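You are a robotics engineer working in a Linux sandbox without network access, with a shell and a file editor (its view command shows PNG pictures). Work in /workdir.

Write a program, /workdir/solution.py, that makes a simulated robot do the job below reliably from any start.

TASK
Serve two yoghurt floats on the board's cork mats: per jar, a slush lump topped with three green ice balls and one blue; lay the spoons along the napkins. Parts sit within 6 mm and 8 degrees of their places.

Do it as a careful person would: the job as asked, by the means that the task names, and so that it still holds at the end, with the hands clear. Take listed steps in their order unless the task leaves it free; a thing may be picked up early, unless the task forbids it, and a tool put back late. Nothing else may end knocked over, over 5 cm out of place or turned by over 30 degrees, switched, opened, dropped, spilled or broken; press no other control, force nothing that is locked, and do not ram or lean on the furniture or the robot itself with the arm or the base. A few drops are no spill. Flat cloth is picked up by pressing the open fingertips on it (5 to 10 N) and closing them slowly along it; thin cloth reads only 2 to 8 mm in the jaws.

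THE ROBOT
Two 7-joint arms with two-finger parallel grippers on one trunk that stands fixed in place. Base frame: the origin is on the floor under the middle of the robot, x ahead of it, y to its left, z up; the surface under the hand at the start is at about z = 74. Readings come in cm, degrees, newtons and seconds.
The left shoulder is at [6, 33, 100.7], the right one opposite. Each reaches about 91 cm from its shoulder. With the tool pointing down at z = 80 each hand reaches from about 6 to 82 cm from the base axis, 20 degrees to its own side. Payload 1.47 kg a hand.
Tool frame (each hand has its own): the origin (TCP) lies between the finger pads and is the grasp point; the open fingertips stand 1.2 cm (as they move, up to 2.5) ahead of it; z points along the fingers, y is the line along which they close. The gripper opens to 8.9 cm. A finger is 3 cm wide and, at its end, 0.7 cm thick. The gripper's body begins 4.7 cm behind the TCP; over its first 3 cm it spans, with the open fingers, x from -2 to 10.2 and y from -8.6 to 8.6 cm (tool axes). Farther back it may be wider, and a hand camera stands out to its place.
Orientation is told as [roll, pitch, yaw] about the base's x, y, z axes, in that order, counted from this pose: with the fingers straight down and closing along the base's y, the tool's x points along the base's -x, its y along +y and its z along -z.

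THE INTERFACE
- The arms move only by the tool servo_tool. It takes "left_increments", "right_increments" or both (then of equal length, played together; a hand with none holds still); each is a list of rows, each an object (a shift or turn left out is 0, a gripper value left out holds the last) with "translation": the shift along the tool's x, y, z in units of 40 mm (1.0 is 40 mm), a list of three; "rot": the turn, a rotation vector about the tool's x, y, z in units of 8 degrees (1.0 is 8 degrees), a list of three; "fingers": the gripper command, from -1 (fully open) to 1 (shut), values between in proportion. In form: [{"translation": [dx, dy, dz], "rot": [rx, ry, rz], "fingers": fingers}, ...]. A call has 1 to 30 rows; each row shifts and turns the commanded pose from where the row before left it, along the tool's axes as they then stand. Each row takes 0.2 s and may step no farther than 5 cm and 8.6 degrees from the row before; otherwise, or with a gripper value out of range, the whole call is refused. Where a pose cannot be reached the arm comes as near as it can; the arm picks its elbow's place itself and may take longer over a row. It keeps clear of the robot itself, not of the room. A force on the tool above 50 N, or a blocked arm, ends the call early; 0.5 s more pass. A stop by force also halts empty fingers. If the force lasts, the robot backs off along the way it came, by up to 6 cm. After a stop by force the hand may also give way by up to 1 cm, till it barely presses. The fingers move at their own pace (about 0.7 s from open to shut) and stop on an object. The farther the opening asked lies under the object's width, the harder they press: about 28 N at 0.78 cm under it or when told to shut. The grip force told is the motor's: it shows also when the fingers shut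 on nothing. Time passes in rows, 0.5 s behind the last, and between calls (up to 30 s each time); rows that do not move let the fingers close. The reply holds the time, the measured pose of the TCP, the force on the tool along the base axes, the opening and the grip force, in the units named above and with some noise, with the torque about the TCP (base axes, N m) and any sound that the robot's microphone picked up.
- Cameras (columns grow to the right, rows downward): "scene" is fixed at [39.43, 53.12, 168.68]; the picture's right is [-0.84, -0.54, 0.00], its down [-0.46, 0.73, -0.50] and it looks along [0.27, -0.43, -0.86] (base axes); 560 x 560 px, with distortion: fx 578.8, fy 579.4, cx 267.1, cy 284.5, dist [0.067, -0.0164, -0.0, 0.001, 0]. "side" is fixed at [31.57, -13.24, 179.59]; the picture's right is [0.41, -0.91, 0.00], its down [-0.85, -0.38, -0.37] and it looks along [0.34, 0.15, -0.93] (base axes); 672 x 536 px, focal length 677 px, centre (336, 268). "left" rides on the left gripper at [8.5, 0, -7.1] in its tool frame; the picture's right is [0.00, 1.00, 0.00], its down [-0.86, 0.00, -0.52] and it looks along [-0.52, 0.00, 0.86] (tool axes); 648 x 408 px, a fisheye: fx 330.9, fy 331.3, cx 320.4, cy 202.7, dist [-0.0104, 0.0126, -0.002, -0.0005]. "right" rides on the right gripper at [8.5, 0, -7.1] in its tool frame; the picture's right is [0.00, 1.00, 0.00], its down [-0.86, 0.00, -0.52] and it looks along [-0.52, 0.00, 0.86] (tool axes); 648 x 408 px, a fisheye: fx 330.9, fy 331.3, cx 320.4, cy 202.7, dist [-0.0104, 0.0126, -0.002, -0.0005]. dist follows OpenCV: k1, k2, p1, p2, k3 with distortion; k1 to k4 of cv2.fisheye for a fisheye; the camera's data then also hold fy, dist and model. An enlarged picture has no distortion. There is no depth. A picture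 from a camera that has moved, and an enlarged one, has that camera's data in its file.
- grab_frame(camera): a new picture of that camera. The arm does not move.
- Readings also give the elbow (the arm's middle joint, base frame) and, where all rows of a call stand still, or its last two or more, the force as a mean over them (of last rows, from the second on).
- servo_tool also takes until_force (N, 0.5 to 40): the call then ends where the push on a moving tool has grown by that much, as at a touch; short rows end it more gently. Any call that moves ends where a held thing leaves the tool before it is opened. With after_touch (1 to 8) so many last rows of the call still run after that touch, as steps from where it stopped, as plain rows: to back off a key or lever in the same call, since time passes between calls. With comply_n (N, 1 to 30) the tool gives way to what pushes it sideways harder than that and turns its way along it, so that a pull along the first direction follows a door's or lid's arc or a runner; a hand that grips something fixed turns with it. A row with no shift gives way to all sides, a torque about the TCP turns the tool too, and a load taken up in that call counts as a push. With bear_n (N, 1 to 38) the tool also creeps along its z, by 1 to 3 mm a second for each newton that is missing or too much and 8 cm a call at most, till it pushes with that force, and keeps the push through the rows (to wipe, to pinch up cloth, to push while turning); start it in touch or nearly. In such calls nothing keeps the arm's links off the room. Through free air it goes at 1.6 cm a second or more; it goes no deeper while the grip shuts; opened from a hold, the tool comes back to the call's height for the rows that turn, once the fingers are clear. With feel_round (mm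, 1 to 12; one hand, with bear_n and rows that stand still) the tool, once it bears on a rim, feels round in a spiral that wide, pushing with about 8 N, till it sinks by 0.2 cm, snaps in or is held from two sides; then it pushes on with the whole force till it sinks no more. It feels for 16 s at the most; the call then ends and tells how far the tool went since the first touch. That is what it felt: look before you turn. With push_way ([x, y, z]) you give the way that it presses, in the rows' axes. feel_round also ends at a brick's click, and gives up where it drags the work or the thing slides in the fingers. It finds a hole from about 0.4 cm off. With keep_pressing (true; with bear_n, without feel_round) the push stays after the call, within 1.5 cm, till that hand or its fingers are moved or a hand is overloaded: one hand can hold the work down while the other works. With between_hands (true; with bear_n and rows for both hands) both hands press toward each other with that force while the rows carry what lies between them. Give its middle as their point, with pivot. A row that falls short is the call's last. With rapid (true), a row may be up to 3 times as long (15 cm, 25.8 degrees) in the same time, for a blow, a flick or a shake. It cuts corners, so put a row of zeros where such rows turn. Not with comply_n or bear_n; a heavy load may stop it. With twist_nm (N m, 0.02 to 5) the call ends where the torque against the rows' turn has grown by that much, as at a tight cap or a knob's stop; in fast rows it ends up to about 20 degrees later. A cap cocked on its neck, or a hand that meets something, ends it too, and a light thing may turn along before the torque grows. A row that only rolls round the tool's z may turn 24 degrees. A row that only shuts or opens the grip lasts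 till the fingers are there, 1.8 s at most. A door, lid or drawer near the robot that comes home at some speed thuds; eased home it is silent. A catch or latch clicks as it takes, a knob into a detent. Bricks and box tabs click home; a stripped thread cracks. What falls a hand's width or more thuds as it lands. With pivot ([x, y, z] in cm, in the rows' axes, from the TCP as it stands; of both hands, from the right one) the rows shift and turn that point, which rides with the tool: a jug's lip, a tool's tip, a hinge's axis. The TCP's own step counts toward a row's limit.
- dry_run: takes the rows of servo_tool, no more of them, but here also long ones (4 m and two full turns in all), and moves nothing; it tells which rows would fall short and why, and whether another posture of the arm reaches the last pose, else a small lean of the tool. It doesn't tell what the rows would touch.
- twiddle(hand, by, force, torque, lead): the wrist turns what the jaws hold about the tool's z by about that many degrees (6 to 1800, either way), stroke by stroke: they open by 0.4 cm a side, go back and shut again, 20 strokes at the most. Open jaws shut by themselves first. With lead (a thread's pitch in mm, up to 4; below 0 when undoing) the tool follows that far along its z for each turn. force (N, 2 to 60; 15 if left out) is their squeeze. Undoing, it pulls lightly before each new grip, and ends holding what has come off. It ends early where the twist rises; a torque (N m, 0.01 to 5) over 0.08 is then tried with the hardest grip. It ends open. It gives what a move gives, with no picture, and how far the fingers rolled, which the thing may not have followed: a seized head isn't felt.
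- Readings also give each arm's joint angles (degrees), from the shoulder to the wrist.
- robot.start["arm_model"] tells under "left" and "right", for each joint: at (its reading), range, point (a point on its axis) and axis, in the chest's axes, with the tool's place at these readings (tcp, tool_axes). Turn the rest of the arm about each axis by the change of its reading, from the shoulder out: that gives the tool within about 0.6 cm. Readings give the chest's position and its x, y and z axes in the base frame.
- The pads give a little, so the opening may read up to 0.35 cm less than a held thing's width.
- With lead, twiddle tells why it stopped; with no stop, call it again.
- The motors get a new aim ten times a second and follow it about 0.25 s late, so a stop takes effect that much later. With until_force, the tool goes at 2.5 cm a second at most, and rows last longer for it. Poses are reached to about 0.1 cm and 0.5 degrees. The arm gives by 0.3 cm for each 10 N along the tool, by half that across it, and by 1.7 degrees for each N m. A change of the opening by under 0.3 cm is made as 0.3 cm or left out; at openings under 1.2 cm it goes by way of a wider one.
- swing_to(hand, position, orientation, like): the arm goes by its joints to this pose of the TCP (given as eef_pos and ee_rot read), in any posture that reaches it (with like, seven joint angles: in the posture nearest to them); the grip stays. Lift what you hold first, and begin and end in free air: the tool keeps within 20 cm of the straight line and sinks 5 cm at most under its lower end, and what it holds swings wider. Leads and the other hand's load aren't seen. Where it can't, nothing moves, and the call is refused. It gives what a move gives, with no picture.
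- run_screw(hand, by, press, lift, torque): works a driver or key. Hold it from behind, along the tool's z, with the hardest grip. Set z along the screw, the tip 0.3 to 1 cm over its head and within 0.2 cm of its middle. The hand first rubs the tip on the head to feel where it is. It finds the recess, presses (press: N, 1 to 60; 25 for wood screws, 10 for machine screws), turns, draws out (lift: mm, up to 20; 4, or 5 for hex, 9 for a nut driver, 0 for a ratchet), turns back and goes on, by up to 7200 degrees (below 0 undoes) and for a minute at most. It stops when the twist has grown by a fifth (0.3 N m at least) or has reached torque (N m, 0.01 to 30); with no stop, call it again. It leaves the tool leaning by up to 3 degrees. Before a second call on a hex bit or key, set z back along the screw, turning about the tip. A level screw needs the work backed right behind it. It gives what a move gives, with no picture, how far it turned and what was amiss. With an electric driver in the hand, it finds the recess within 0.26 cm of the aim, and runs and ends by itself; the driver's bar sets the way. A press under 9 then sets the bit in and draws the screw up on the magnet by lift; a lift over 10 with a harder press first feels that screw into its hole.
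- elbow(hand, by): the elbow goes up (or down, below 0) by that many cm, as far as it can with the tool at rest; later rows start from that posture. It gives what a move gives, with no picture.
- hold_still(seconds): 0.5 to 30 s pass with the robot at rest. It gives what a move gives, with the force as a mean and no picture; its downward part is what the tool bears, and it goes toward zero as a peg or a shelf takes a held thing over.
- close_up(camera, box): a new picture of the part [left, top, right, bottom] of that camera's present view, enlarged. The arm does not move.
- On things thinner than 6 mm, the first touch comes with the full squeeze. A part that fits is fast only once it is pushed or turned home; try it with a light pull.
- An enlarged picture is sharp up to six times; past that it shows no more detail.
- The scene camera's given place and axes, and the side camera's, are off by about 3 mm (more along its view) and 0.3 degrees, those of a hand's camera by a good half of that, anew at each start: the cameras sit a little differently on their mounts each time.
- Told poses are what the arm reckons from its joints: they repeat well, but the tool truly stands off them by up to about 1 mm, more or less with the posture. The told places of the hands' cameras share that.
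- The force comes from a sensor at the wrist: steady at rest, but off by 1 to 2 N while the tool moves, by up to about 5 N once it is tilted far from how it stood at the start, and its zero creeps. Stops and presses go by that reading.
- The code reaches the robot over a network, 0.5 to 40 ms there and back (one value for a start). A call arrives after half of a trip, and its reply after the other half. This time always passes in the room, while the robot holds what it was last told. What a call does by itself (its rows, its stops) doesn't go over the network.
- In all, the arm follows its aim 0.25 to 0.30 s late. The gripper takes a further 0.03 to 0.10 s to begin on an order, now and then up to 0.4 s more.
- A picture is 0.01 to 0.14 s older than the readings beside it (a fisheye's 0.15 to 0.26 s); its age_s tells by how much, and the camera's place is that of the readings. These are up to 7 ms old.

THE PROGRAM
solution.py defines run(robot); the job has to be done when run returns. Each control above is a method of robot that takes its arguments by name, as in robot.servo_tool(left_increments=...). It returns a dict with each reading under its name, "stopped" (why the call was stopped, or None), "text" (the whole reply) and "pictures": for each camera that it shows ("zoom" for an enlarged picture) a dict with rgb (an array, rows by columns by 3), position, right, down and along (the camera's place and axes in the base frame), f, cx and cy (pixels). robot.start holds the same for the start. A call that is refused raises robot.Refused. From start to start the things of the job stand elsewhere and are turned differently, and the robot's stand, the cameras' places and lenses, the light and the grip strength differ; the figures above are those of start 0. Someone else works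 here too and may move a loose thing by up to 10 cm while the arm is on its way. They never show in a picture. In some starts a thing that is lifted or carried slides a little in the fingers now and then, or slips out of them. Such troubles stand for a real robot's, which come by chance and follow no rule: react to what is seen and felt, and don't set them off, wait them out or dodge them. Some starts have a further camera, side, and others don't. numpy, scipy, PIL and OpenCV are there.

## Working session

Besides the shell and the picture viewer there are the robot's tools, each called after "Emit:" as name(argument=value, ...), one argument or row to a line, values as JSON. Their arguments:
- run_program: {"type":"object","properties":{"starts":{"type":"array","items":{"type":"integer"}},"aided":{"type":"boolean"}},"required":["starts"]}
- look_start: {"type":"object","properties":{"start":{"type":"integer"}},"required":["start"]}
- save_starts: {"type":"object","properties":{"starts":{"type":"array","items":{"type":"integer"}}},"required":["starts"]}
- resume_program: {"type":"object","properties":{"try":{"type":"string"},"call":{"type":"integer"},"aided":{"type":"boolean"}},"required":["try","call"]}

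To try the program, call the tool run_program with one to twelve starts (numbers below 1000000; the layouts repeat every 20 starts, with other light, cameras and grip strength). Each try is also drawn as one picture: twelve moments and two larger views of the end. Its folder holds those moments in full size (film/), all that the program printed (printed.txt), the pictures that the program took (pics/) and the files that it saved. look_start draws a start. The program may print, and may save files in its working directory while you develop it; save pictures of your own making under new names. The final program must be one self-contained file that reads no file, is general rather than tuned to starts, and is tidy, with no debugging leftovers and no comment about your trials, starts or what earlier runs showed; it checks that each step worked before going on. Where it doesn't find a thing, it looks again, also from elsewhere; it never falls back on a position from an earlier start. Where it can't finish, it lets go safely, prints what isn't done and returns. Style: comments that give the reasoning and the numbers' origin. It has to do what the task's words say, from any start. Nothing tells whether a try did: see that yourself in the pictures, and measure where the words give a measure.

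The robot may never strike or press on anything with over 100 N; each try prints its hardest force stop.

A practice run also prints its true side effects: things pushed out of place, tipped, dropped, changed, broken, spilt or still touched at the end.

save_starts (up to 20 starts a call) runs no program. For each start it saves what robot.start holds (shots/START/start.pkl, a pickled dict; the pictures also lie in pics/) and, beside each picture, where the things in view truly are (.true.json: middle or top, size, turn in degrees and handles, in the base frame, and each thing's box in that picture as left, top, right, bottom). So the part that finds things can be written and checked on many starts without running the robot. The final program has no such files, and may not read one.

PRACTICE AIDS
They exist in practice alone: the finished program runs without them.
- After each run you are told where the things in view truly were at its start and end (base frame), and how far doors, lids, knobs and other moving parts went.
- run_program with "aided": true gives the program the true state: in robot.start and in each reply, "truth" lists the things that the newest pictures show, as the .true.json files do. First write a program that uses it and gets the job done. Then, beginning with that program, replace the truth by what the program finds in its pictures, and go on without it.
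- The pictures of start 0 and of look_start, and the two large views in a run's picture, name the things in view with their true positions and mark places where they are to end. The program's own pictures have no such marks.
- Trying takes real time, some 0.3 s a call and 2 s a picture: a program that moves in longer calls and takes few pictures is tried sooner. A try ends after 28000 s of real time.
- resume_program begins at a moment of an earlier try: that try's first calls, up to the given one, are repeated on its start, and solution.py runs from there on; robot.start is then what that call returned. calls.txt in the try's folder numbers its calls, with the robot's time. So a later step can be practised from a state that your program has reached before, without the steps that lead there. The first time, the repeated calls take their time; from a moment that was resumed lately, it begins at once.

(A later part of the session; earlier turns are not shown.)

```bash
cd /workdir && cat src/c_view.py
```

```text
# ---------------------------------------------------------------------------------------------
# Pictures.  Colours are log ratios to green, less those of the table, which takes the camera's
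# cast out.  Measured so (red, blue): green ball (-.03, -.43), blue ball (-.20, .08), yoghurt and
# slush (.17, -.25), spoon handle (.28, -.38), board (.41, -.30), paper (.12, -.10).

CAMERA = np.array([8.5, 0.0, -7.1])       # a hand camera's place in the tool frame
LAMPS = unit(210.0)                       # the room is lit from behind the robot's right shoulder
CELL = 0.25                               # side of a cell of the maps of the table
MAP_X, MAP_Y = np.meshgrid(np.arange(18.0, 100.0, CELL), np.arange(-70.0, 70.0, CELL),
                           indexing="ij")


def level(z):
    """The maps' cells as points at the height z."""
    return np.stack([MAP_X, MAP_Y, np.full_like(MAP_X, z)], -1)


def cells(points):
    """Map indices of points."""
    index = np.rint((points[..., :2] - [MAP_X[0, 0], MAP_Y[0, 0]]) / CELL).astype(int)
    index = np.clip(index, 0, np.array(MAP_X.shape) - 1)
    return index[..., 0], index[..., 1]


class View:
    """One picture of a hand camera, with the parts that the gripper covers marked as unseen."""

    def __init__(self, picture, pose, gap):
        self.picture, self.pose, self.gap = picture, pose, gap
        self.axes = np.array([picture["right"], picture["down"], picture["along"]])
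        self.eye = np.array(picture["position"], float)
        self.rgb = cv2.GaussianBlur(np.asarray(picture["rgb"], np.float32), (0, 0), 0.7)
        self.chroma = np.log(self.rgb[..., ::2] + 8.0) - np.log(self.rgb[..., 1:2] + 8.0)
        self.maps = {"light": self.rgb.mean(2) / 150.0,        # the table reads about 150
                     "burnt": np.float32(self.rgb.max(2) > 248)}
        rows, columns = np.indices(self.rgb.shape[:2])
        # The fisheye's corners are black and the gripper's body fills the lowest rows.
        self.seen = ((np.hypot(columns - picture["cx"], rows - picture["cy"]) < 335)
                     & (rows < 385)).astype(np.uint8)

    def calibrate(self, shift, cast):
        """Apply the camera's true place on its mount and the table's colour as it sees it."""
        self.eye = self.picture["position"] + tool_axes(self.pose) @ shift
        red, blue = np.moveaxis(self.chroma - np.float32(cast), 2, 0)
        light = self.maps["light"]
        self.maps.update(red=red, green=-red - blue, blue=blue - red, cream=red - blue,
                         tan=(red - blue) * light, tint=np.hypot(red, blue),
                         slush=red - blue + 0.4 * light, steel=red - blue - 0.5 * light,
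                         line=cv2.morphologyEx(light, cv2.MORPH_BLACKHAT, np.ones((7, 7))))
        for part in gripper(self.gap)[:8]:
            self.hide(self.pose[:3] + part @ tool_axes(self.pose).T)
        return self

    def project(self, points):
        """Pixel indices of points, by the fisheye model."""
        p = self.picture
        q = (points - self.eye) @ self.axes.T
        off = np.hypot(q[..., 0], q[..., 1]) + 1e-9
        angle = np.minimum(np.arctan2(off, q[..., 2]), 1.5)
        scale = angle * np.polyval([*p["dist"][::-1], 1.0], angle ** 2) / off
        pixels = q[..., :2] * scale[..., None] * [p["f"], p["fy"]] + [p["cx"], p["cy"]]
        return (pixels - 0.5).astype(np.float32)

    def hide(self, points):
        """Mark what lies behind a convex cloud of points as unseen."""
        hull = cv2.convexHull(np.rint(self.project(points)).astype(np.int32))
        cv2.fillConvexPoly(self.seen, hull, 0)
        cv2.polylines(self.seen, [hull], True, 0, 6)

    def sample(self, feature, points):
        """The feature at a 2-D array of points, and which of them are seen."""
        pixels = self.project(points)
        values = cv2.remap(self.maps[feature], pixels, None, cv2.INTER_LINEAR,
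                           borderMode=cv2.BORDER_REPLICATE)
        return values, cv2.remap(self.seen, pixels, None, cv2.INTER_NEAREST) > 0


def top_view(views, feature, z):
    """The feature on the level z as a map, mostly from the steepest views; 0 where unseen."""
    points = level(z)
    total, weights = 0.0, 1e-9
    for view in views:
        values, seen = view.sample(feature, points)
        weight = seen * ((view.eye[2] - z) / np.linalg.norm(points - view.eye, axis=-1)) ** 10
        weight *= 1.0 - 0.99 * view.sample("burnt", points)[0]
        total, weights = total + weight * values, weights + weight
    return np.float32(total / weights)


def matches(image, area, pattern, size, floor, spacing, yaws=(0.0,)):
    """Where in the area a map is higher within a pattern than on each of its sides, as (x, y, yaw),
    the best first.  pattern(u, v) gives the inner region and the sides, out to size."""
    x, y = np.meshgrid(*[np.arange(-size, size + CELL / 2, CELL)] * 2, indexing="ij")
    scores = []
    for c, s, _ in unit(np.asarray(yaws)):
        within, *sides = (np.float32(region / region.sum())
                          for region in pattern(c * x + s * y, c * y - s * x))
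        scores.append(np.min([cv2.filter2D(image, -1, within - side) for side in sides], 0))
    best, turn = np.max(scores, 0) * area, np.argmax(scores, 0)
    found = []
    while best.max() > floor and len(found) < 16:
        at = np.unravel_index(best.argmax(), best.shape)
        found.append((MAP_X[at], MAP_Y[at], yaws[turn[at]]))
        best[np.hypot(MAP_X - MAP_X[at], MAP_Y - MAP_Y[at]) < spacing] = 0.0
    return found


# ---------------------------------------------------------------------------------------------
# Fitting an outline to the edges in one or more views.

@dataclass
class Edge:
    """A chain of points with the feature higher on its left, as the camera sees it."""
    points: np.ndarray
    feature: str
    step: float               # a step in the feature that is clearly this edge
    rough: float = 0.04       # how far the true edge may wander from the chain
    form: str = "step"        # or "either" side higher, or a thin dark "line"


@dataclass
class Fit:
    place: np.ndarray
    agree: float              # share of the seen outline that has an edge where it should
    weakest: float            # the same for its worst edge, low also if that is hardly seen
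    cover: float              # share of the outline that is seen, in the best view


def profiles(view, outline, place, offsets):
    """For each piece of the outline: edge strength across it, the blur of that, whether it is
    seen, how each number of the place moves it, and which edge it belongs to."""
    edges = outline(view, place)
    nudged = [outline(view, place + nudge) for nudge in 0.01 * np.eye(len(place))]
    pitch = offsets[1] - offsets[0]
    for k, edge in enumerate(edges):
        middles = (edge.points[1:] + edge.points[:-1]) / 2
        rays = middles - view.eye
        across = np.cross(rays, np.diff(edge.points, axis=0))
        across /= np.linalg.norm(across, axis=1, keepdims=True)
        values, seen = view.sample(edge.feature,
                                   middles[:, None] + offsets[:, None] * across[:, None])
        blur = np.hypot(edge.rough, np.linalg.norm(rays, axis=1).mean() / view.picture["f"])
        width = blur / pitch
        order = 2 if edge.form == "line" else 1
        slope = ndimage.gaussian_filter1d(values, width, order=order, mode="nearest")
        # Scaled so that a sharp step, or a line as wide as the blur, reads its own height.
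        strength = 2.5 * (-width) ** order * slope / edge.step
        if edge.form == "either":
            strength = np.abs(strength)
        moves = np.array([other[k].points - edge.points for other in nudged]) / 0.01
        levers = np.einsum("pnc,nc->np", (moves[:, 1:] + moves[:, :-1]) / 2, across)
        yield (strength * seen, np.full(len(rays), blur), seen[:, len(offsets) // 2], levers,
               np.full(len(rays), k))


def fit(views, outline, guess, search, doubt):
    """The place near guess at which outline(view, place) lies on edges.  Each number is first
    searched within +-search, then all are refined, held to the guess within about doubt."""
    guess, search, doubt = (np.asarray(a, float) for a in (guess, search, doubt))
    place, pitch = guess.copy(), 0.04
    for stage in range(4):
        reach = 0.6 if stage else 0.6 + 1.5 * search[:3].max()
        offsets = pitch * np.arange(-int(reach / pitch), int(reach / pitch) + 1)
        parts = [[np.concatenate(a) for a in zip(*profiles(view, outline, place, offsets))]
                 for view in views]
        cover = max(part[2].mean() for part in parts)
        strength, blur, seen, levers, owner = (np.concatenate(a) for a in zip(*parts))
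        if seen.sum() < 6:
            return Fit(guess, 0.0, 0.0, 0.0)
        if stage == 0:
            votes = ndimage.uniform_filter1d(np.tanh(np.maximum(strength, -0.2)), 3)
            trials = np.array(list(itertools.product(
                *[np.linspace(-s, s, 17) if s else [0.0] for s in search])), np.float32)
            index = np.rint((trials @ np.float32(levers.T) - offsets[0]) / pitch).astype(int)
            totals = votes[np.arange(len(votes)), index.clip(0, len(offsets) - 1)].sum(1)
            place += trials[totals.argmax()]
            continue
        strength, blur, levers = strength[seen], blur[seen], levers[seen]
        near = strength * (np.abs(offsets) < (4.0 - 0.6 * stage) * blur[:, None])
        peak = near[:, 1:-1].argmax(1) + 1
        low, top, high = (strength[np.arange(len(peak)), peak + k] for k in (-1, 0, 1))
        between = np.clip((high - low) / np.maximum(4 * top - 2 * low - 2 * high, 1e-6), -1, 1)
        errors, change = offsets[peak] + pitch * between, np.zeros(len(place))
        for _ in range(5):
            misfit = (errors - levers @ change) / blur
            weight = np.clip(top, 0.0, 1.0) ** 2 / blur ** 2 / (1.0 + misfit ** 2) ** 2
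            change = np.linalg.solve(levers.T * weight @ levers + np.diag(doubt ** -2.0),
                                     levers.T * weight @ errors + (guess - place) / doubt ** 2)
        place += change
    good = (top > 0.5) & (np.abs(misfit) < 1.5)
    shares = np.bincount(owner[seen], good, owner.max() + 1) / np.maximum(
        np.bincount(owner, seen), 0.4 * np.bincount(owner))
    return Fit(place, good.mean(), shares.min(), cover)


def chain(a, b, step=0.3):
    return np.linspace(a, b, 2 + int(np.linalg.norm(np.subtract(b, a)) / step))


def loop(box, step=0.3):
    """A level box's outline, anticlockwise from above."""
    corners = [(box[i], box[j], 0.0) for i, j in ((0, 2), (1, 2), (1, 3), (0, 3), (0, 2))]
    return np.vstack([chain(a, b, step)[:-1] for a, b in zip(corners, corners[1:])]
                     + corners[:1])


CIRCLE = unit(np.linspace(0.0, 360.0, 61))


def silhouette(view, middle, radius, half, rounding, axis=UP):
    """The outline of a drum whose lower and upper edge are rounded by the two radii given; that
    of a ball if all sizes are equal."""
    ray = middle - view.eye
    distance = np.linalg.norm(ray)
    side = np.cross(ray, view.axes[1])
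    side /= np.linalg.norm(side)
    lean = radius / distance
    around = unit(np.linspace(0.0, 360.0, 241))[:, :2] @ [side, np.cross(side, ray / distance)]
    normals = around * np.sqrt(1 - lean ** 2) - lean * ray / distance
    along = normals @ axis[:, None]
    outward, rounding = normals - along * axis, np.where(along < 0.0, *rounding)
    points = (middle + (radius - rounding) * outward / np.linalg.norm(outward, axis=1, keepdims=True)
              + rounding * normals + (half - rounding) * np.tanh(8.0 * along) * axis)
    length = np.r_[0.0, np.linalg.norm(np.diff(points @ view.axes[:2].T, axis=0), axis=1).cumsum()]
    return np.column_stack([np.interp(np.linspace(0.0, length[-1], len(CIRCLE)), length, column)
                            for column in points.T])


def finger_outline(view, shift):
    """The edges of the fully open pads as they seem to stand if the camera is off its told place
    by shift.  That is some 0.15 cm on each axis, as much as a ball has to spare in a jar."""
    inner, outer, end, side = 4.465, 5.24, 1.075, 1.48
    pieces = (((-side, inner, end - 2.6), (-side, inner, end - 0.15)),
              ((0.15 - side, inner, end), (1.2, inner, end)),
              ((side, inner + 0.25, end), (side, inner + 0.6, end)),
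              ((side, outer, end - 0.2), (side, outer, end - 2.2)))
    chains = [np.linspace(a, b, 13) for a, b in pieces]
    chains += [points[::-1] * [1.0, -1.0, 1.0] for points in chains]
    return [Edge(view.pose[:3] + (points - shift) @ tool_axes(view.pose).T, "light", 0.3, 0.02)
            for points in chains]


def table_cast(views):
    """The table's colour in a camera: it fills most of the working area."""
    points = level(TABLE)[48:240:4, 80:-80:4]
    colours = []
    for view in views:
        columns, rows = np.rint(view.project(points.reshape(-1, 3))).astype(int).T
        above_fingers = (rows >= 0) & (rows < 240) & (columns > 40) & (columns < 600)
        at = rows[above_fingers], columns[above_fingers]
        colours.append(view.chroma[at][view.maps["burnt"][at] == 0])
    colours = np.concatenate(colours)
    cast = np.median(colours, 0)
    for _ in range(3):
        cast = np.median(colours[np.linalg.norm(colours - cast, axis=1) < 0.07], 0)
    return cast
```

```bash
cd /workdir && cat src/d_find.py
```

```text
# ---------------------------------------------------------------------------------------------
# Finding the things: a coarse match on a top view gives candidates, and one counts only if its
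# whole outline then fits the pictures at a height where such a thing can lie.

def outline_of(kind):
    """The function that gives a thing's edges, for a view and a place.  Balls and lumps have no
    yaw; their fourth number is by how much they look larger than they usually do."""
    def ball(view, place):
        size, step = 1.15 + place[3], 0.2 if kind == "green" else 0.12
        return [Edge(silhouette(view, place[:3], size, size, (size, size)), kind, step, 0.03)]

    def lump(view, place):
        points = silhouette(view, place[:3], 2.55 + place[3], HALF[kind] + place[3], (0.9, 0.9))
        return [Edge(points, "slush", 0.25, 0.08)]

    def jar(view, place):
        rim = place[:3] + RIM * CIRCLE + [0.0, 0.0, HALF[kind] - 0.1]
        return [Edge(rim, "light", 0.12, 0.07, "line")]

    def spoon(view, place):
        u0, u1, v0, v1 = BOWL
        bowl = CIRCLE[::2] * [u1, (v1 - v0) / 2, 0.0] + [0.0, (v0 + v1) / 2, 0.1]
        return [Edge(to_room(place, loop(HANDLE, 0.2) + [0.0, 0.0, 0.2]), "tan", 0.1, 0.06),
                Edge(to_room(place, bowl), "steel", 0.2, 0.06, "either")]

    def board(view, place):
        cork = [MAT_RADIUS * CIRCLE + [u, 0.0, 0.0] for u in MATS]
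        return ([Edge(to_room(place, loop(box)), "light", 0.5) for box in NAPKINS]
                + [Edge(to_room(place, mat), "tan", 0.2, 0.15) for mat in cork])

    def card(view, place):
        top = 6.0 * np.array([np.tan(np.radians(CARD_LEAN)), 0.0, 1.0])
        left, right = np.array([[0.0, CARD_HALF, 0.0], [0.0, -CARD_HALF, 0.0]])
        return [Edge(to_room(place, chain(a, b, 0.5)), "light", 0.15, 0.15)
                for a, b in ((left + top, left), (left, right), (right, right + top))]

    return {"jar": jar, "lump": lump, "spoon": spoon, "board": board, "card": card}.get(kind, ball)


def nearest(views, place, count):
    """The views that show a place from nearest, of those that show it at all."""
    around = place[:3] + 2.0 * CIRCLE[None, ::10]
    showing = [view for view in views if view.sample("light", around)[1].mean() > 0.3]
    return sorted(showing, key=lambda view: np.linalg.norm(view.eye - place[:3]))[:count]


def looks_like(view, kind, place):
    """Whether the colour within a fitted outline is that of the kind."""
    middle, radius = {"jar": (-1.0, 2.0), "lump": (0.5, 1.6)}.get(kind, (0.0, 0.8))
    points = np.linspace(0.2, 1.0, 4)[:, None, None] * radius * CIRCLE[::4] + [0.0, 0.0, middle]
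    if kind == "spoon":
        points = chain((0.0, -6.0, 0.4), (0.0, 1.0, 0.4))[None]

    def colour(feature):
        values, seen = view.sample(feature, to_room(place, points))
        return np.median(values[seen]) if seen.any() else np.nan

    # The dish and the board are darker than any of them, unless the hand is near and shades them.
    if not colour("light") > np.interp(view.eye[2] - place[2], (12.0, 30.0), (0.2, 0.55)):
        return False
    if kind in BALLS:
        return colour(kind) > (0.25 if kind == "green" else 0.13)
    if kind == "spoon":
        return colour("cream") > 0.35 and colour("green") > -0.05
    creamy = colour("cream") > 0.28 and colour("red") < 0.27 and colour("green") < 0.22
    return creamy or colour("burnt") > 0.5


def refit(views, kind, guess, search=0.6, expected=True):
    """The fit of a thing that lies about at the guess, or None if it is not there.  Where none is
    expected, each of its edges has to show, unless nearly all of the outline does."""
    spoon = kind == "spoon"
    guess = np.r_[guess[:3], guess[3] if spoon else 0.0]
    found = fit(views, outline_of(kind), guess, (search, search, 0.0, 5.0 * spoon),
                (1.0, 1.0, 0.5, 10.0) if spoon else (1.0, 1.0, 0.2, 0.04))
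    enough = 0.4 if kind in BALLS else 0.55       # the balls' colours tell much by themselves
    shown = found.agree if expected or found.agree > 0.7 else found.weakest
    if shown < enough or found.cover < 0.5 or abs(found.place[2] - guess[2]) > 2.0:
        return None
    # A jar that is expected may be full already, so its colour tells nothing.
    return found if expected and kind == "jar" or looks_like(views[-1], kind, found.place) else None


def upside_down(view, spoon):
    """Whether a spoon that is seen from above shows its back.  That mirrors the room's lamps half
    a radius from the bowl's middle toward them; the hollow side does so as far the other way."""
    disc = np.linspace(0.1, 0.9, 9)[:, None, None] * CIRCLE[1:]
    u0, u1, v0, v1 = BOWL
    points = disc * [u1, (v1 - v0) / 2, 0.0] + [0.0, (v0 + v1) / 2, 0.0]
    light = view.sample("light", to_room(spoon, points))[0]
    glint = np.maximum(light - np.median(light), 0.0) ** 2
    return (glint * (disc @ axes_of(spoon) @ LAMPS - 0.1)).sum() > 0.0


def bowl_edges(view, spoon):
    """How sharply a spoon's bowl shows at the weaker of its sides, and between them.  An edge
    reads 0.05 or more; bare ground and soft shadows read 0.02 at most."""
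    us, vs = np.arange(-1.5, 1.6, 0.1), np.arange(4.7, 5.8, 0.2)
    points = to_room(spoon, np.stack(np.broadcast_arrays(us, vs[:, None], 0.1), -1))
    light, cream = (view.sample(feature, points)[0] for feature in ("light", "cream"))
    bends = np.median(np.abs(np.diff([np.log(light + 0.05), cream], 2)).sum(0), 0)
    return min(bends[:5].max(), bends[-5:].max()), bends[5:-5].max()


def sight_put(view, kind, guess):
    """The jar or spoon that was put at the guess, as a view from above shows it, or None.  A
    spoon that fell before may have been taken end for end, on its edge or upside down."""
    found = refit([view], kind, guess, 1.0 if kind == "jar" else 1.6)
    if found is None or kind == "jar":
        return found and Thing(kind, found.place)
    place = found.place
    if max(bowl_edges(view, place)) < 0.035:
        place = np.r_[to_room(place, [0.0, HANDLE[2] + HANDLE[3], 0.0]), place[3] + 180.0]
    sides, between = bowl_edges(view, place)
    on_edge = sides < 0.035 and between > 0.1
    return Thing(kind, place, tilt=90.0 if on_edge else 180.0 * upside_down(view, place))


def ring(inner, outer):
    return lambda u, v: (np.hypot(u, v) >= inner) & (np.hypot(u, v) <= outer)


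def candidates(views, kind, area, floor):
    """Rough places where a thing of the kind may lie, at about the height of that floor."""
    def blobs(feature, z, top, radius, least):
        image = np.clip(top_view(views, feature, z) / top, 0.0, 1.0)
        within, around = ring(0.0, 0.85 * radius), ring(radius + 0.4, radius + 1.0)
        found = matches(image, area, lambda u, v: (within(u, v), around(u, v)), radius + 1.0, least,
                        1.6 * radius)
        return [np.array([x, y, z, 0.0]) for x, y, _ in found]

    z = floor + HALF[kind]
    if kind in BALLS:
        return blobs(kind, z, 0.35 if kind == "green" else 0.22, RADIUS[kind], 0.25)
    if kind == "lump":
        return blobs("slush", z + 0.4, 0.9, RADIUS[kind], 0.15)
    if kind == "jar":
        image = np.clip(top_view(views, "line", z + HALF[kind]) / 0.2, 0.0, 1.0)
        on, inner, outer = ring(3.0, 3.4), ring(2.3, 2.7), ring(3.7, 4.1)
        found = matches(image, area, lambda u, v: (on(u, v), inner(u, v), outer(u, v)), 4.25, 0.1, 2.0)
        return [np.array([x, y, z, 0.0]) for x, y, _ in found]

    def handle(u, v):
        return [outside((middle - 0.3, middle + 0.3, -4.4, 4.4), u, v) < 0.0
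                for middle in (0.0, -1.0, 1.0)]

    guesses, back = [], (HANDLE[2] + HANDLE[3]) / 2
    for z in (z + 1.6, z):    # on its rest or on the board, or fallen on the table
        found = matches(top_view(views, "tan", z), area, handle, 4.75, 0.04, 2.5, np.arange(0, 180, 6.0))
        guesses += [np.r_[[x, y, z] - back * unit(yaw + end + 90.0), yaw + end]
                    for x, y, yaw in found for end in (0.0, 180.0)]
    return guesses


def find(views, kind, area, floor=TABLE, known=()):
    """The places of all things of a kind that the views show, the clearest first.  The views are
    tried singly, as the two cameras disagree by up to 0.4 cm from afar."""
    fits = []
    for n, guess in enumerate([*known, *candidates(views, kind, area, floor)]):
        tries = (refit([view], kind, guess, 1.0, n < len(known)) for view in nearest(views, guess, 3))
        fits += itertools.islice(filter(None, tries), 1)
    things = []
    for found in sorted(fits, key=lambda found: -found.agree - 0.3 * found.weakest):
        grip = to_room(found.place, [0.0, (HANDLE[2] + HANDLE[3]) / 2 * (kind == "spoon"), 0.0])
        if all(other.beside(grip) > (2.0 if kind == "spoon" else 0.5) for other in things):
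            things.append(Thing(kind, found.place))
    return [thing.place for thing in things]


def find_sunk_lump(view, jar, before):
    """The lump in a jar that is seen from above, in a list; empty if it has none.  It is as cream
    as the yoghurt, but casts a shadow on that.  It may lie flat, lean on the glass or stand on
    its edge.  Then its top is told from its underside by the rounder corners, once: a stroke
    does not turn it round from how it stood before."""
    def fit_at(tilt, yaw):
        def outline(view, place):
            axis = cos * UP + sin * unit(place[3])
            return [Edge(silhouette(view, place[:3], 2.5, 1.33, LUMP_EDGES, axis), "light", 0.1, 0.07)]

        sin, cos = np.sin(np.radians(tilt)), np.cos(np.radians(tilt))
        z = jar[2] + LUMP_IN_JAR + (RADIUS["lump"] - HALF["lump"]) * bool(tilt)
        found = fit([view], outline, np.r_[jar[:2], z, yaw], (1.3, 1.3, 0.0, 0.0),
                    (2.0, 2.0, 0.05, 10.0))
        return found.agree - 0.1 * bool(tilt), Thing("lump", found.place, True, tilt)

    fits = [fit_at(0.0, 0.0)]
    if fits[0][0] < 0.8:
        yaws = before.place[3] + np.arange(-75.0, 76.0, 15.0) if before and before.tilt else HEADINGS
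        fits += itertools.starmap(fit_at, itertools.product((45.0, 57.0, 68.0, 90.0, 95.0), yaws))
    agree, lump = max(fits, key=lambda found: found[0])
    find_sunk_lump.last = agree, lump
    return [lump] if agree > 0.65 else []


def slide_of(view, kind, middle):
    """How far a ball or lump that was taken at the tool-frame point middle has slid toward the
    fingertips; None if it is gone.  One view can't tell which way it slid, as the outline is too
    lumpy to give its distance, so that is taken to be downward."""
    def in_room(place):
        return np.r_[view.pose[:3] + tool_axes(view.pose) @ place[:3], place[3]]

    found = fit([view], lambda view, place: outline_of(kind)(view, in_room(place)), np.r_[middle, 0.0],
                (0.0, 0.0, 1.0, 0.15), (0.02, 0.05, 1.0, 0.1))
    slide_of.last = found
    if found.agree > 0.35 and looks_like(view, kind, in_room(found.place)):
        return found.place[2] - middle[2]
    return None


def fit_board(views, guess, search):
    return fit(views, outline_of("board"), guess, (search, search, 0.0, 4.0 * search),
               (1.0, 1.0, 0.01, 5.0))


def find_board(views, area, yaws):
    """The board is the one large reddish thing.  Turned half round it would still have its
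    napkins and one mat in place, so several candidates are compared."""
    def pattern(u, v):
        edge = outside(BOARD, u, v)
        paper = np.min([outside(box, u, v) for box in NAPKINS], 0) < 0.0
        return (edge < 0.0) & ~paper, paper | ((edge > 0.0) & (edge < 1.0))

    image = np.clip((top_view(views, "red", BOARD_TOP) - 0.12) / 0.2, 0.0, 1.0)
    guesses = []
    for x, y, yaw in matches(image, area, pattern, 18.5, 0.2, 5.0, yaws)[:3]:
        guess = np.array([x, y, BOARD_TOP, yaw])
        between_napkins = np.mean(NAPKINS, 0)[:2].mean()
        guesses += [guess, np.r_[to_room(guess, [2 * between_napkins, 0.0, 0.0]), yaw + 180.0]]
    fits = [fit_board(views, guess, 1.5) for guess in guesses
            if np.abs(wrap(guess[3] - yaws)).min() < 10.0]
    best = max(fits, key=lambda found: found.agree, default=None)
    return best.place if best and best.agree > 0.6 else None


def find_card(views, area):
    """The card is the only pale thing that wide; it faces the robot."""
    def pattern(u, v):
        edge = outside((0.0, 3.0, -CARD_HALF, CARD_HALF), u, v)
        return edge < 0.0, (edge > 0.0) & (edge < 2.0) & (u < 3.0)

    image = np.clip(top_view(views, "cream", TABLE) / 0.15, 0.0, 1.0)
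    for x, y, yaw in matches(image, area, pattern, 23.5, 0.3, 5.0, np.arange(-30, 31, 3.0))[:3]:
        found = fit(views, outline_of("card"), [x, y, TABLE, yaw], (1.0, 1.5, 0.0, 2.0),
                    (1.0, 1.0, 0.01, 3.0))
        if found.agree > 0.4:
            return found.place
    return None


def hide_card(view, card):
    """The card shows balls and jars too.  It is hidden strip by strip, as the fisheye bends it."""
    if card is not None:
        top = CARD_HEIGHT * np.array([np.tan(np.radians(CARD_LEAN)), 0.0, 1.0])
        for v in np.arange(-CARD_HALF, CARD_HALF, 3.0):
            sides = [chain((0.0, side, 0.0), top + (0.0, side, 0.0), 4.0) for side in (v, v + 3.0)]
            view.hide(to_room(card, np.vstack(sides)))


def bare_table(views):
    """The cells that show nothing but the table, and the table's whole top."""
    light = top_view(views, "light", TABLE)
    bare = (top_view(views, "tint", TABLE) < 0.085) & (light > 0.65 * np.median(light))
    labels = ndimage.label(ndimage.binary_opening(bare, iterations=4))[0]
    largest = labels == np.bincount(labels[labels > 0], minlength=1).argmax()
    top = np.zeros(bare.shape, np.uint8)
    cv2.fillConvexPoly(top, cv2.convexHull(cv2.findNonZero(np.uint8(largest))), 1)
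    return bare, ndimage.binary_erosion(top, iterations=4)
```

```bash
cd /workdir && cat src/e_plan.py
```

```text
# ---------------------------------------------------------------------------------------------
# What stands on the table, and the choice of hand, hold and way.

ABOVE_RIM = 0.2               # the fingers don't fit into a jar with a load: they stop this high
BETWEEN_FORKS = -2.8          # v of the one place where a spoon on its rest can be taken
LOW_TOP, REST_TOP = TABLE + 0.9, TABLE + 2.5


@dataclass
class Jaws:
    """Openings for one kind of thing.  Ice and slush dent when they are squeezed by more than
    about 0.2 cm, however little force the motor tells, so they are held by opening, not by force."""
    wide: float               # on the way down to it
    asked: float              # to hold it
    holding: tuple            # what the opening reads with it in the grip
    loose: float              # to let it go


JAWS = {"jar": Jaws(OPEN, 0.0, (6.7, 8.6), OPEN), "lump": Jaws(6.6, 4.52, (4.6, 5.2), 6.6),
        "green": Jaws(4.0, 2.25, (2.0, 2.6), 3.0), "spoon": Jaws(2.6, 0.0, (0.5, 1.4), 2.2)}
JAWS["blue"] = JAWS["green"]


@dataclass
class Goal:
    place: np.ndarray
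    jar: Thing = None         # the jar that the thing goes into, if any


@dataclass
class Hold:
    """How the hand stands to a thing."""
    middle: np.ndarray        # the thing's middle in the tool frame
    heading: float            # for a spoon, counted from the spoon's yaw
    tilt: float
    roll: float
    cost: float
    family: tuple             # a thing taken by one hold can be put down by any of its family


def holds(kind):
    """The holds for a kind of thing.  Tilting adds reach, about 4 cm for each 10 degrees."""
    end = tip(np.mean(JAWS[kind].holding))
    found = []

    def add(on_thing, in_tool, headings, tilt, roll, cost, family):
        axes = tool_axes([0.0, 0.0, 0.0, headings[0], tilt, roll])
        middle = np.array(in_tool) - np.array(on_thing) @ axes
        found.extend(Hold(middle, heading, tilt, roll, cost, family) for heading in headings)

    for tilt in np.arange(-24.0, 49.0, 8.0) if kind == "spoon" else np.arange(0.0, 41.0, 8.0):
        sin, cos = np.sin(np.radians(tilt)), np.cos(np.radians(tilt))
        cost = (tilt / 24.0) ** 2
        if kind == "jar":
            # As near the belly as the rim allows: there is room for 5.55 cm behind the tips.
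            below_rim = min(5.1, (5.55 - 3.33 * sin) / cos)
            add((0, 0, HALF[kind] - below_rim), (0, 0, end), HEADINGS, tilt, 0.0, 2 * cost, tilt)
        elif kind == "lump":
            # By its upper half, so that it hangs well into the jar's mouth before it is let go.
            add((0, 0, 0.5 * PAD * sin - 0.1), (0, 0, end), HEADINGS, tilt, 0.0, 2 * cost, tilt)
        elif kind in BALLS:
            # The pads' lowest corners go 0.95 below its middle, or less if it lies in a hollow.
            for low, extra in ((0.95, 0.0), (0.55, 1.5)):
                depth = min(0.8, (low - PAD * (1.0 - sin) * sin) / cos)
                if depth > 0.3:
                    add((0, 0, 0), (-PAD * sin, 0, end - depth), HEADINGS, tilt, 0.0,
                        cost + extra, None)
        else:
            # By the handle, the pads' lowest corners 0.2 above its underside.  Beside a jar the
            # gripper is too wide, so it has to stand or lean toward one end of the spoon.
            for v, heading, roll in itertools.product((BETWEEN_FORKS, -5.4, -0.2), (90.0, 270.0),
                                                      (0.0, -10.0, 10.0)):
                add((0, v, PAD * abs(sin) - 0.3 + 0.01 * abs(roll)), (0, 0, end), [heading], tilt,
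                    roll, 0.5 * cost + 0.15 * abs(roll) + 0.3 * abs(v - BETWEEN_FORKS),
                    (v, heading, tilt, roll))
    return found


class Room:
    """What is known to stand on the table."""

    def __init__(self):
        self.things, self.board, self.card = [], None, None
        self.area = None          # the map's cells in which things can lie
        self.clutter = {}         # the distance from other things, by their height
        self.blur = 0.0           # of the poses' scores, so that what failed is tried otherwise
        self.chance = np.random.default_rng(0)

    def loose(self, kind):
        return [thing for thing in self.things if thing.kind == kind and not thing.served]

    def map_clutter(self, views, bare):
        """Whatever is neither bare table nor known is the dish or the mould, both 0.9 high, or
        the spoons' wooden rest, whose forks are 2.5 high."""
        taken = ~bare & self.area & (over_box(self.board, BOARD, level(TABLE)) > 1.5)
        wood = taken & (top_view(views, "red", TABLE) > 0.25)
        for thing in self.things:
            # Seen from the side, a thing also hides some of the table beside it.
            distance = thing.beside(level(TABLE)) - {"jar": 3.5, "lump": 1.5}.get(thing.kind, 1.0)
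            if thing.kind == "jar":
                wood &= distance > 0.0
            if thing.kind == "jar" or taken[(distance > 0.0) & (distance < 0.8)].mean() < 0.5:
                taken &= distance > 0.0
        self.clutter = {}
        for top, region in ((LOW_TOP, ndimage.binary_closing(taken, iterations=4)),
                            (REST_TOP, wood)):
            region = ndimage.binary_opening(region, np.ones((6, 6)))
            if region.any():
                self.clutter[top] = CELL * (ndimage.distance_transform_edt(~region) - 1.0)

    def resting(self, kind, place):
        """The place with the height that a thing has when it lies there."""
        def within(top, point):
            return top in self.clutter and self.clutter[top][cells(point)] < 0.0

        point = to_room(place, [0.0, BETWEEN_FORKS if kind == "spoon" else 0.0, 0.0])
        if over_box(self.board, BOARD, point) < 0.0:
            on_mat = min(apart(to_own(self.board, point), (u, 0.0)) for u in MATS) < (
                2.3 if kind in BALLS else 0.8 if kind == "jar" else 0.0)
            floor = BOARD_TOP - MAT_DEPTH * on_mat
        elif kind == "spoon" and within(REST_TOP, point):
            floor = TABLE + 1.6
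        else:                                     # the dish's floor and the mould's hollows
            floor = TABLE + 0.45 * (kind != "jar" and within(LOW_TOP, point))
        return np.r_[place[:2], floor + HALF[kind], place[3]]

    def on_rest(self, kind, place):
        return (kind == "spoon" and place[2] > TABLE + 1.3
                and over_box(self.board, BOARD, place[:3]) > 0.0)

    def clearance(self, points, skip=()):
        """The distance of each point from all but the things (or clutter heights) to skip.
        Heights are known better than outlines, so room above a flat thing counts five times."""
        def over(top):
            return 5.0 * (points[..., 2] - top)

        room = over(-np.inf if TABLE in skip else TABLE)
        if self.board is not None:
            room = np.minimum(room, corner(over_box(self.board, BOARD, points), over(BOARD_TOP)))
        for top, distance in self.clutter.items():
            if top not in skip:
                room = np.minimum(room, corner(distance[cells(points)], over(top)))
        if self.card is not None:
            u, v, z = np.moveaxis(to_own(self.card, points), -1, 0)
            lean = np.radians(CARD_LEAN)
            before = corner(z * np.sin(lean) - u * np.cos(lean), np.abs(v) - CARD_HALF)
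            room = np.minimum(room, corner(before, z - CARD_HEIGHT))
        low, high = points.reshape(-1, 3).min(0) - 12.0, points.reshape(-1, 3).max(0) + 12.0
        for thing in self.things:
            if thing in skip or (thing.place[:3] < low).any() or (thing.place[:3] > high).any():
                continue
            above = points[..., 2] - thing.place[2] - HALF[thing.kind]
            room = np.minimum(room, corner(thing.beside(points), 2.0 * above))
        return room

    def room_at(self, poses, cloud, skip=()):
        """The least clearance of a cloud of tool-frame points at each pose."""
        return self.clearance(carried(poses, cloud), skip).min(1)


def pose_for(arm, kind, hold, goal, middle=None):
    """The pose in which the hand takes or lets go a thing at the goal."""
    heading = hold.heading + (goal.place[3] if kind == "spoon" else 0.0)
    bearing = arm.bearing(goal.place)
    pose = pose_with(goal.place[:3], hold.middle if middle is None else middle,
                     bearing + wrap(heading - bearing), hold.tilt, hold.roll)
    if goal.jar is not None:
        corner_of_pad = tool_axes(pose) @ [-PAD, 0.0, tip(JAWS[kind].asked)]
        pose[2] = goal.jar.place[2] + HALF["jar"] + ABOVE_RIM - corner_of_pad[2]
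    return pose


def rate(room, arm, poses, cloud, skip=()):
    """How well each pose suits the arm: 0 at best, -inf if it is out of reach or has no room.
    All obstacles stand on the table, so the way straight down to a free pose is free."""
    slack = np.minimum(arm.slack(poses), arm.slack([raised(pose) for pose in poses]))
    clear = np.zeros(len(poses))
    if (slack > 0.0).any():
        clear[slack > 0.0] = room.room_at(poses[slack > 0.0], cloud, skip)
    twist = np.abs(poses[:, 3] - arm.bearing(poses))
    score = -(2.0 * np.maximum(1.5 - clear, 0.0) ** 2 + 0.5 * np.maximum(2.0 - slack, 0.0)
              + (twist / 150.0) ** 2)
    return np.where(clear > 0.15, room.chance.normal(score, room.blur), -np.inf)


def ranked(room, arm, thing, goal, choices, middle=None):
    """The best (score, hold) of each family for the thing at the goal."""
    jaws = JAWS[thing.kind]
    skip = [thing] + [other for other in room.things if goal.jar and other.served]
    if room.on_rest(thing.kind, goal.place):
        choices = [hold for hold in choices if hold.family[0] == BETWEEN_FORKS]
        skip.append(REST_TOP)
    poses = np.array([pose_for(arm, thing.kind, hold, goal, middle) for hold in choices])
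    cloud = np.vstack(gripper(jaws.wide) + gripper(np.mean(jaws.holding))[0:8:4])
    scores = rate(room, arm, poses, cloud, skip)
    best = {}
    for score, hold in zip(scores - [hold.cost for hold in choices], choices):
        if score > best.get(hold.family, (-np.inf,))[0]:
            best[hold.family] = score, hold
    return best


@dataclass
class Plan:
    score: float
    arm: Arm
    thing: Thing
    hold: Hold
    goal: Goal


def plan_move(room, arms, things, goal):
    """The best way to bring one of the things to the goal.  If no hand can do it well in one go,
    the plan ends at a free spot of the table from which it can be taken anew."""
    kind = things[0].kind
    choices = holds(kind)

    def options(thing, at):
        return [ranked(room, arm, thing, at, choices) for arm in arms]

    def join(thing, first, last, at):
        plans = [Plan(score + put[family][0], arm, thing, hold, at)
                 for arm, take, put in zip(arms, first, last)
                 for family, (score, hold) in take.items() if family in put]
        return max(plans, key=lambda plan: plan.score, default=Plan(-np.inf, None, thing, None, at))

    takes = {thing: options(thing, Goal(thing.place)) for thing in things}
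    puts = options(things[0], goal)
    best = max((join(thing, takes[thing], puts, goal) for thing in things),
               key=lambda plan: plan.score)
    detour = 8.0              # what a second handling costs, in the units of the scores
    if best.score < -detour:
        thing = max(things, key=lambda thing: max(
            [score for take in takes[thing] for score, _ in take.values()], default=-np.inf))
        for spot in itertools.islice(free_spots(room, thing), 60 if kind == "spoon" else 8):
            there = options(thing, spot)
            first = join(thing, takes[thing], there, spot)
            first.score += join(thing, there, puts, goal).score - detour
            best = max(best, first, key=lambda plan: plan.score)
    return best if np.isfinite(best.score) else None


def free_spots(room, thing):
    """Bare spots where both hands reach, on which the thing can be set down for a moment."""
    points = np.array(list(itertools.product(np.arange(32.0, 70.0, 3.0), np.arange(-24.0, 25.0, 3.0),
                                             [TABLE])))
    spare = room.clearance(points, (TABLE, thing)) - RADIUS[thing.kind]
    spare[~room.area[cells(points)]] = 0.0
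    merit = np.minimum(spare, 3.5) - 0.05 * np.hypot(points[:, 0] - 45.0, 2.0 * points[:, 1])
    for k in np.argsort(-merit):
        if spare[k] > 1.0:
            for yaw in np.arange(0.0, 360.0, 30.0) if thing.kind == "spoon" else [0.0]:
                yield Goal(np.r_[points[k, :2], TABLE + HALF[thing.kind], yaw])


def plan_pass(room, arms, spoon, place, spare):
    """Each hand's hold and pose for passing a spoon from one to the other just above a place of
    the table, or None.  They lean 45 degrees to their own sides, which is as far as they can so
    low, and so the spoon ends rolled by a quarter turn."""
    if abs(unit(place[3])[0]) > 0.6 or place[2] > TABLE + 1.0:
        return None           # only beside a spoon that points about ahead do the arms keep apart
    cloud, found = np.vstack(gripper(JAWS["green"].wide)), []
    for arm, v in zip(arms, (-0.2, -5.4)):
        options = []
        for hold in holds("spoon"):
            if hold.family[0] == v and not (hold.tilt or hold.roll):
                upright = pose_for(arm, "spoon", hold, Goal(place))
                roll = -45.0 * SIDE[arm.hand] * np.sign(unit(upright[3])[0])
                pose = pose_with(place[:3] + 2.5 * UP, hold.middle, upright[3], 0.0, roll)
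                poses = np.array([upright, pose, drawn_back(pose, 10.0)])
                options.append((rate(room, arm, poses, cloud, [spoon]).min(), hold, pose))
        score, *best = max(options, key=lambda option: option[0])
        if score < spare - 4.0:
            return None
        found.append(best)
    return found


def shifts_within(most, step):
    """A grid of level shifts of at most that length."""
    line = np.arange(-most, most + step / 2, step)
    grid = np.array(list(itertools.product(line, line, [0.0])))
    return grid[np.linalg.norm(grid, axis=1) <= most]


def distances(points, place):
    return np.linalg.norm(points[..., :2] - place[:2], axis=-1)


def drop_point(goal, balls):
    """The goal moved by a little, so that a ball falling there passes the rim and the other
    balls by as much as it can: a graze would send it across the jar."""
    points, radius = goal.place[:3] + shifts_within(0.6, 0.02), RADIUS["green"]
    spare = [MOUTH - 0.1 - radius - distances(points, goal.jar.place)]
    spare += [distances(points, ball.place) - 2.0 * radius for ball in balls]
    best = np.argmax(np.min(spare, 0).clip(max=0.3) - 0.1 * distances(points, goal.place))
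    return Goal(np.r_[points[best], goal.place[3]], goal.jar)


def useful_shifts(jar, targets):
    """Shifts that bring the things in a jar nearer to their targets, as (thing, shift), the best
    first.  Balls go round the axis, all the same way, as far as the glass and the others allow."""
    axis, found = jar.place, []
    turns = [direction(axis, thing.place) - direction(axis, target)
             for thing, target in targets.items()]
    common = direction(np.zeros(2), unit(np.array(turns)).sum(0))
    for (thing, target), most in itertools.product(targets.items(), (0.8, 0.5, 0.3)):
        shifts = shifts_within(most, 0.05)
        points, radius = thing.place[:3] + shifts, apart(target, axis)
        turn = common + wrap(direction(axis, points) - direction(axis, target) - common)
        error = (distances(points, axis) - radius) ** 2 + (radius * np.radians(turn)) ** 2
        length = np.linalg.norm(shifts, axis=1)
        free = (length > 0.12) & (distances(points, axis) < max(AT_WALL, apart(thing.place, axis)) + 0.03)
        for other, part in itertools.product(targets.keys() - {thing}, (0.5, 1.0)):
            touching = min(2.0 * RADIUS[thing.kind], apart(thing.place, other.place))
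            free &= distances(thing.place[:3] + part * shifts, other.place) > touching - 0.01
        gain = (error[length.argmin()] - error) * free
        if gain.max() > 0.03:
            found.append((gain.max(), thing, shifts[gain.argmax()]))
    return [(thing, shift) for _, thing, shift in sorted(found, key=lambda item: -item[0])]


def touches(rolls):
    """The ways in which the shut fingertips can rest on a thing, as columns: heading from the
    bearing, tilt, roll, the touching point's x and y in the tool frame, and how far beside the
    thing's top that is.  Leaning fingers touch with their lowest edge; on a ball also with
    their end face, and then the last number is NaN."""
    found = []
    for turn, tilt, roll in itertools.product(np.arange(-135.0, 136.0, 15.0), np.arange(-16.0, 33.0, 8.0),
                                              np.arange(-24.0, 25.0, 8.0)):
        xs, ys = (-1.2, -0.6, 0.0, 0.6, 1.2), (-0.3, 0.0, 0.3)
        found += itertools.product([turn], [tilt], [roll], [-PAD * np.sign(tilt)] if tilt else xs,
                                   [0.7 * np.sign(roll)] if roll else ys, [0.0] if rolls else (0.0, 0.5, 1.0))
        if rolls and 0.0 < np.hypot(tilt, roll) < 26.0:
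            found += itertools.product([turn], [tilt], [roll], xs, ys, [np.nan])
    return np.array(found).T


def plan_stroke(arm, jar, thing, others, by):
    """First and last pose of a stroke that shifts a thing within a jar, with the shut fingertips
    resting on it; None if the fingers don't fit.  A lump is dragged along, while a ball rolls
    and so goes half as far as the fingers."""
    rolls = thing.kind in BALLS
    turn, tilt, roll, x, y, back = touches(rolls)
    heading, flat, back = arm.bearing(jar.place) + turn, np.isnan(back), np.nan_to_num(back)
    normal = np.where(flat[:, None], -tool_axes(pose_with(0.0, UP, heading, tilt, roll))[..., 2], UP)
    rolled = rolls * (normal[:, 2:] * by - np.outer(normal @ by, UP))
    touch = thing.place[:3] + HALF[thing.kind] * normal - rolled / 2 - back[:, None] * unit(heading)
    first = pose_with(touch, np.c_[x, y, np.full_like(x, tip(0.0))], heading, tilt, roll)
    last = first + np.c_[by + rolled, np.zeros_like(rolled)]
    sideways = np.abs(unit(heading + 90.0) @ by)
    cost = (0.2 * np.abs(x) + (1.0 + flat) * (tilt ** 2 + 2.0 * roll ** 2) / 400.0
            + np.abs(heading - arm.aim[3]) / 180.0
            + back * (0.3 + sideways)             # a drag beside its middle would turn the lump
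            + rolls * 2.0 * np.maximum(np.abs(y) + sideways / 2 - 0.4, 0.0))
    slack = np.minimum(arm.slack(first), arm.slack(shifted(last, 5.0 * UP)))
    cost += 0.5 * np.maximum(1.5 - slack, 0.0)
    order = np.flatnonzero((slack > 0.0) & (back * thing.tilt == 0.0))      # a crest is narrow
    order = order[cost[order].argsort()]
    cloud = np.vstack([gripper(0.0)[k] for k in (0, 1, 2, 4, 5, 6)])
    for part in np.array_split(order, 6):         # the cheapest first: this takes long
        points = np.hstack([carried(first[part], cloud), carried(last[part], cloud)])
        inside = points[..., 2] < jar.place[2] + HALF["jar"] + 0.5
        spare = MOUTH - (distances(points, jar.place) * inside).max(1)
        for ball in others:
            gap = np.linalg.norm(points - ball.place[:3], axis=2).min(1) - RADIUS[ball.kind]
            spare = np.minimum(spare, 2.0 * gap)
        if (spare > 0.15).any():
            best = part[np.argmax(5.0 * np.minimum(spare, 0.45) - cost[part] - 99.0 * (spare <= 0.15))]
            return first[best], last[best]
    return None


def plan_righting(arm, jar, lump):
    """The same for a lump that does not lie flat.  Its crest is drawn toward its underside as far
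    as the fingers can go, and downward once it leans: the glass then levers its foot out."""
    leaning = lump.tilt < 90.0
    way = unit(direction(jar.place, lump.place) if leaning else lump.place[3] + 180.0)
    crest = (lump.place[:3] + RADIUS["lump"] * UP
             + way * np.interp(lump.tilt, (45.0, 68.0, 90.0), (0.8, 0.15, -0.4)))
    under_crest = Thing("lump", crest - HALF["lump"] * UP, tilt=lump.tilt)
    tries = (plan_stroke(arm, jar, under_crest, (), length * (way - 0.3 * leaning * UP))
             for length in np.arange(2.8, 0.3, -0.3))
    return next(filter(None, tries), None)


def route(room, arm, goal, cloud, heights, tilts, skip=()):
    """Waypoints to a pose: up, across and down, as low and as straight as there is room for, and
    on the way tilted by no more than the first of the tilts that the arm's reach allows."""
    start = arm.aim
    across = unit(direction(start, goal) + 90.0)
    ends = itertools.product(*[sorted({max(height, pose[2]) for height in heights})
                               for pose in (start, goal)])
    ways = sorted(itertools.product(tilts, ends, (0.0, -8.0, 8.0, -15.0, 15.0, -24.0, 24.0),
                                    (0.75, 0.5, 0.25)),
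                  key=lambda way: (way[0], 0.7 * way[1][0] + 0.3 * way[1][1] + 0.12 * abs(way[2])))
    best = -np.inf, None
    for tilt, (leaving, arriving), aside, part in ways:
        first, last = raised(start, leaving), raised(goal, arriving)
        straight = first + part * (last - first)
        middle = np.minimum(shifted(straight, aside * across), [999.0, 999.0, leaving, 999.0, tilt, 999.0])
        bent = np.abs(middle - straight).max() > 1.0
        poses = np.vstack([np.linspace(a, b, 3 + int(np.abs(b - a).max() / 2.0))
                           for a, b in ((first, middle), (middle, last))])
        room_left = room.room_at(poses, cloud, skip)
        # Where the way begins or ends in a tight place, it need not be roomier than that.
        margin = min(room_left.min() - min(1.5, room_left[0], room_left[-1]) + 0.2,
                     arm.slack(poses).min() + 0.8)
        if margin > best[0]:
            best = margin, [first, middle, last, goal] if bent else [first, last, goal]
        if margin > 0.0:
            break
    return best[1]
```

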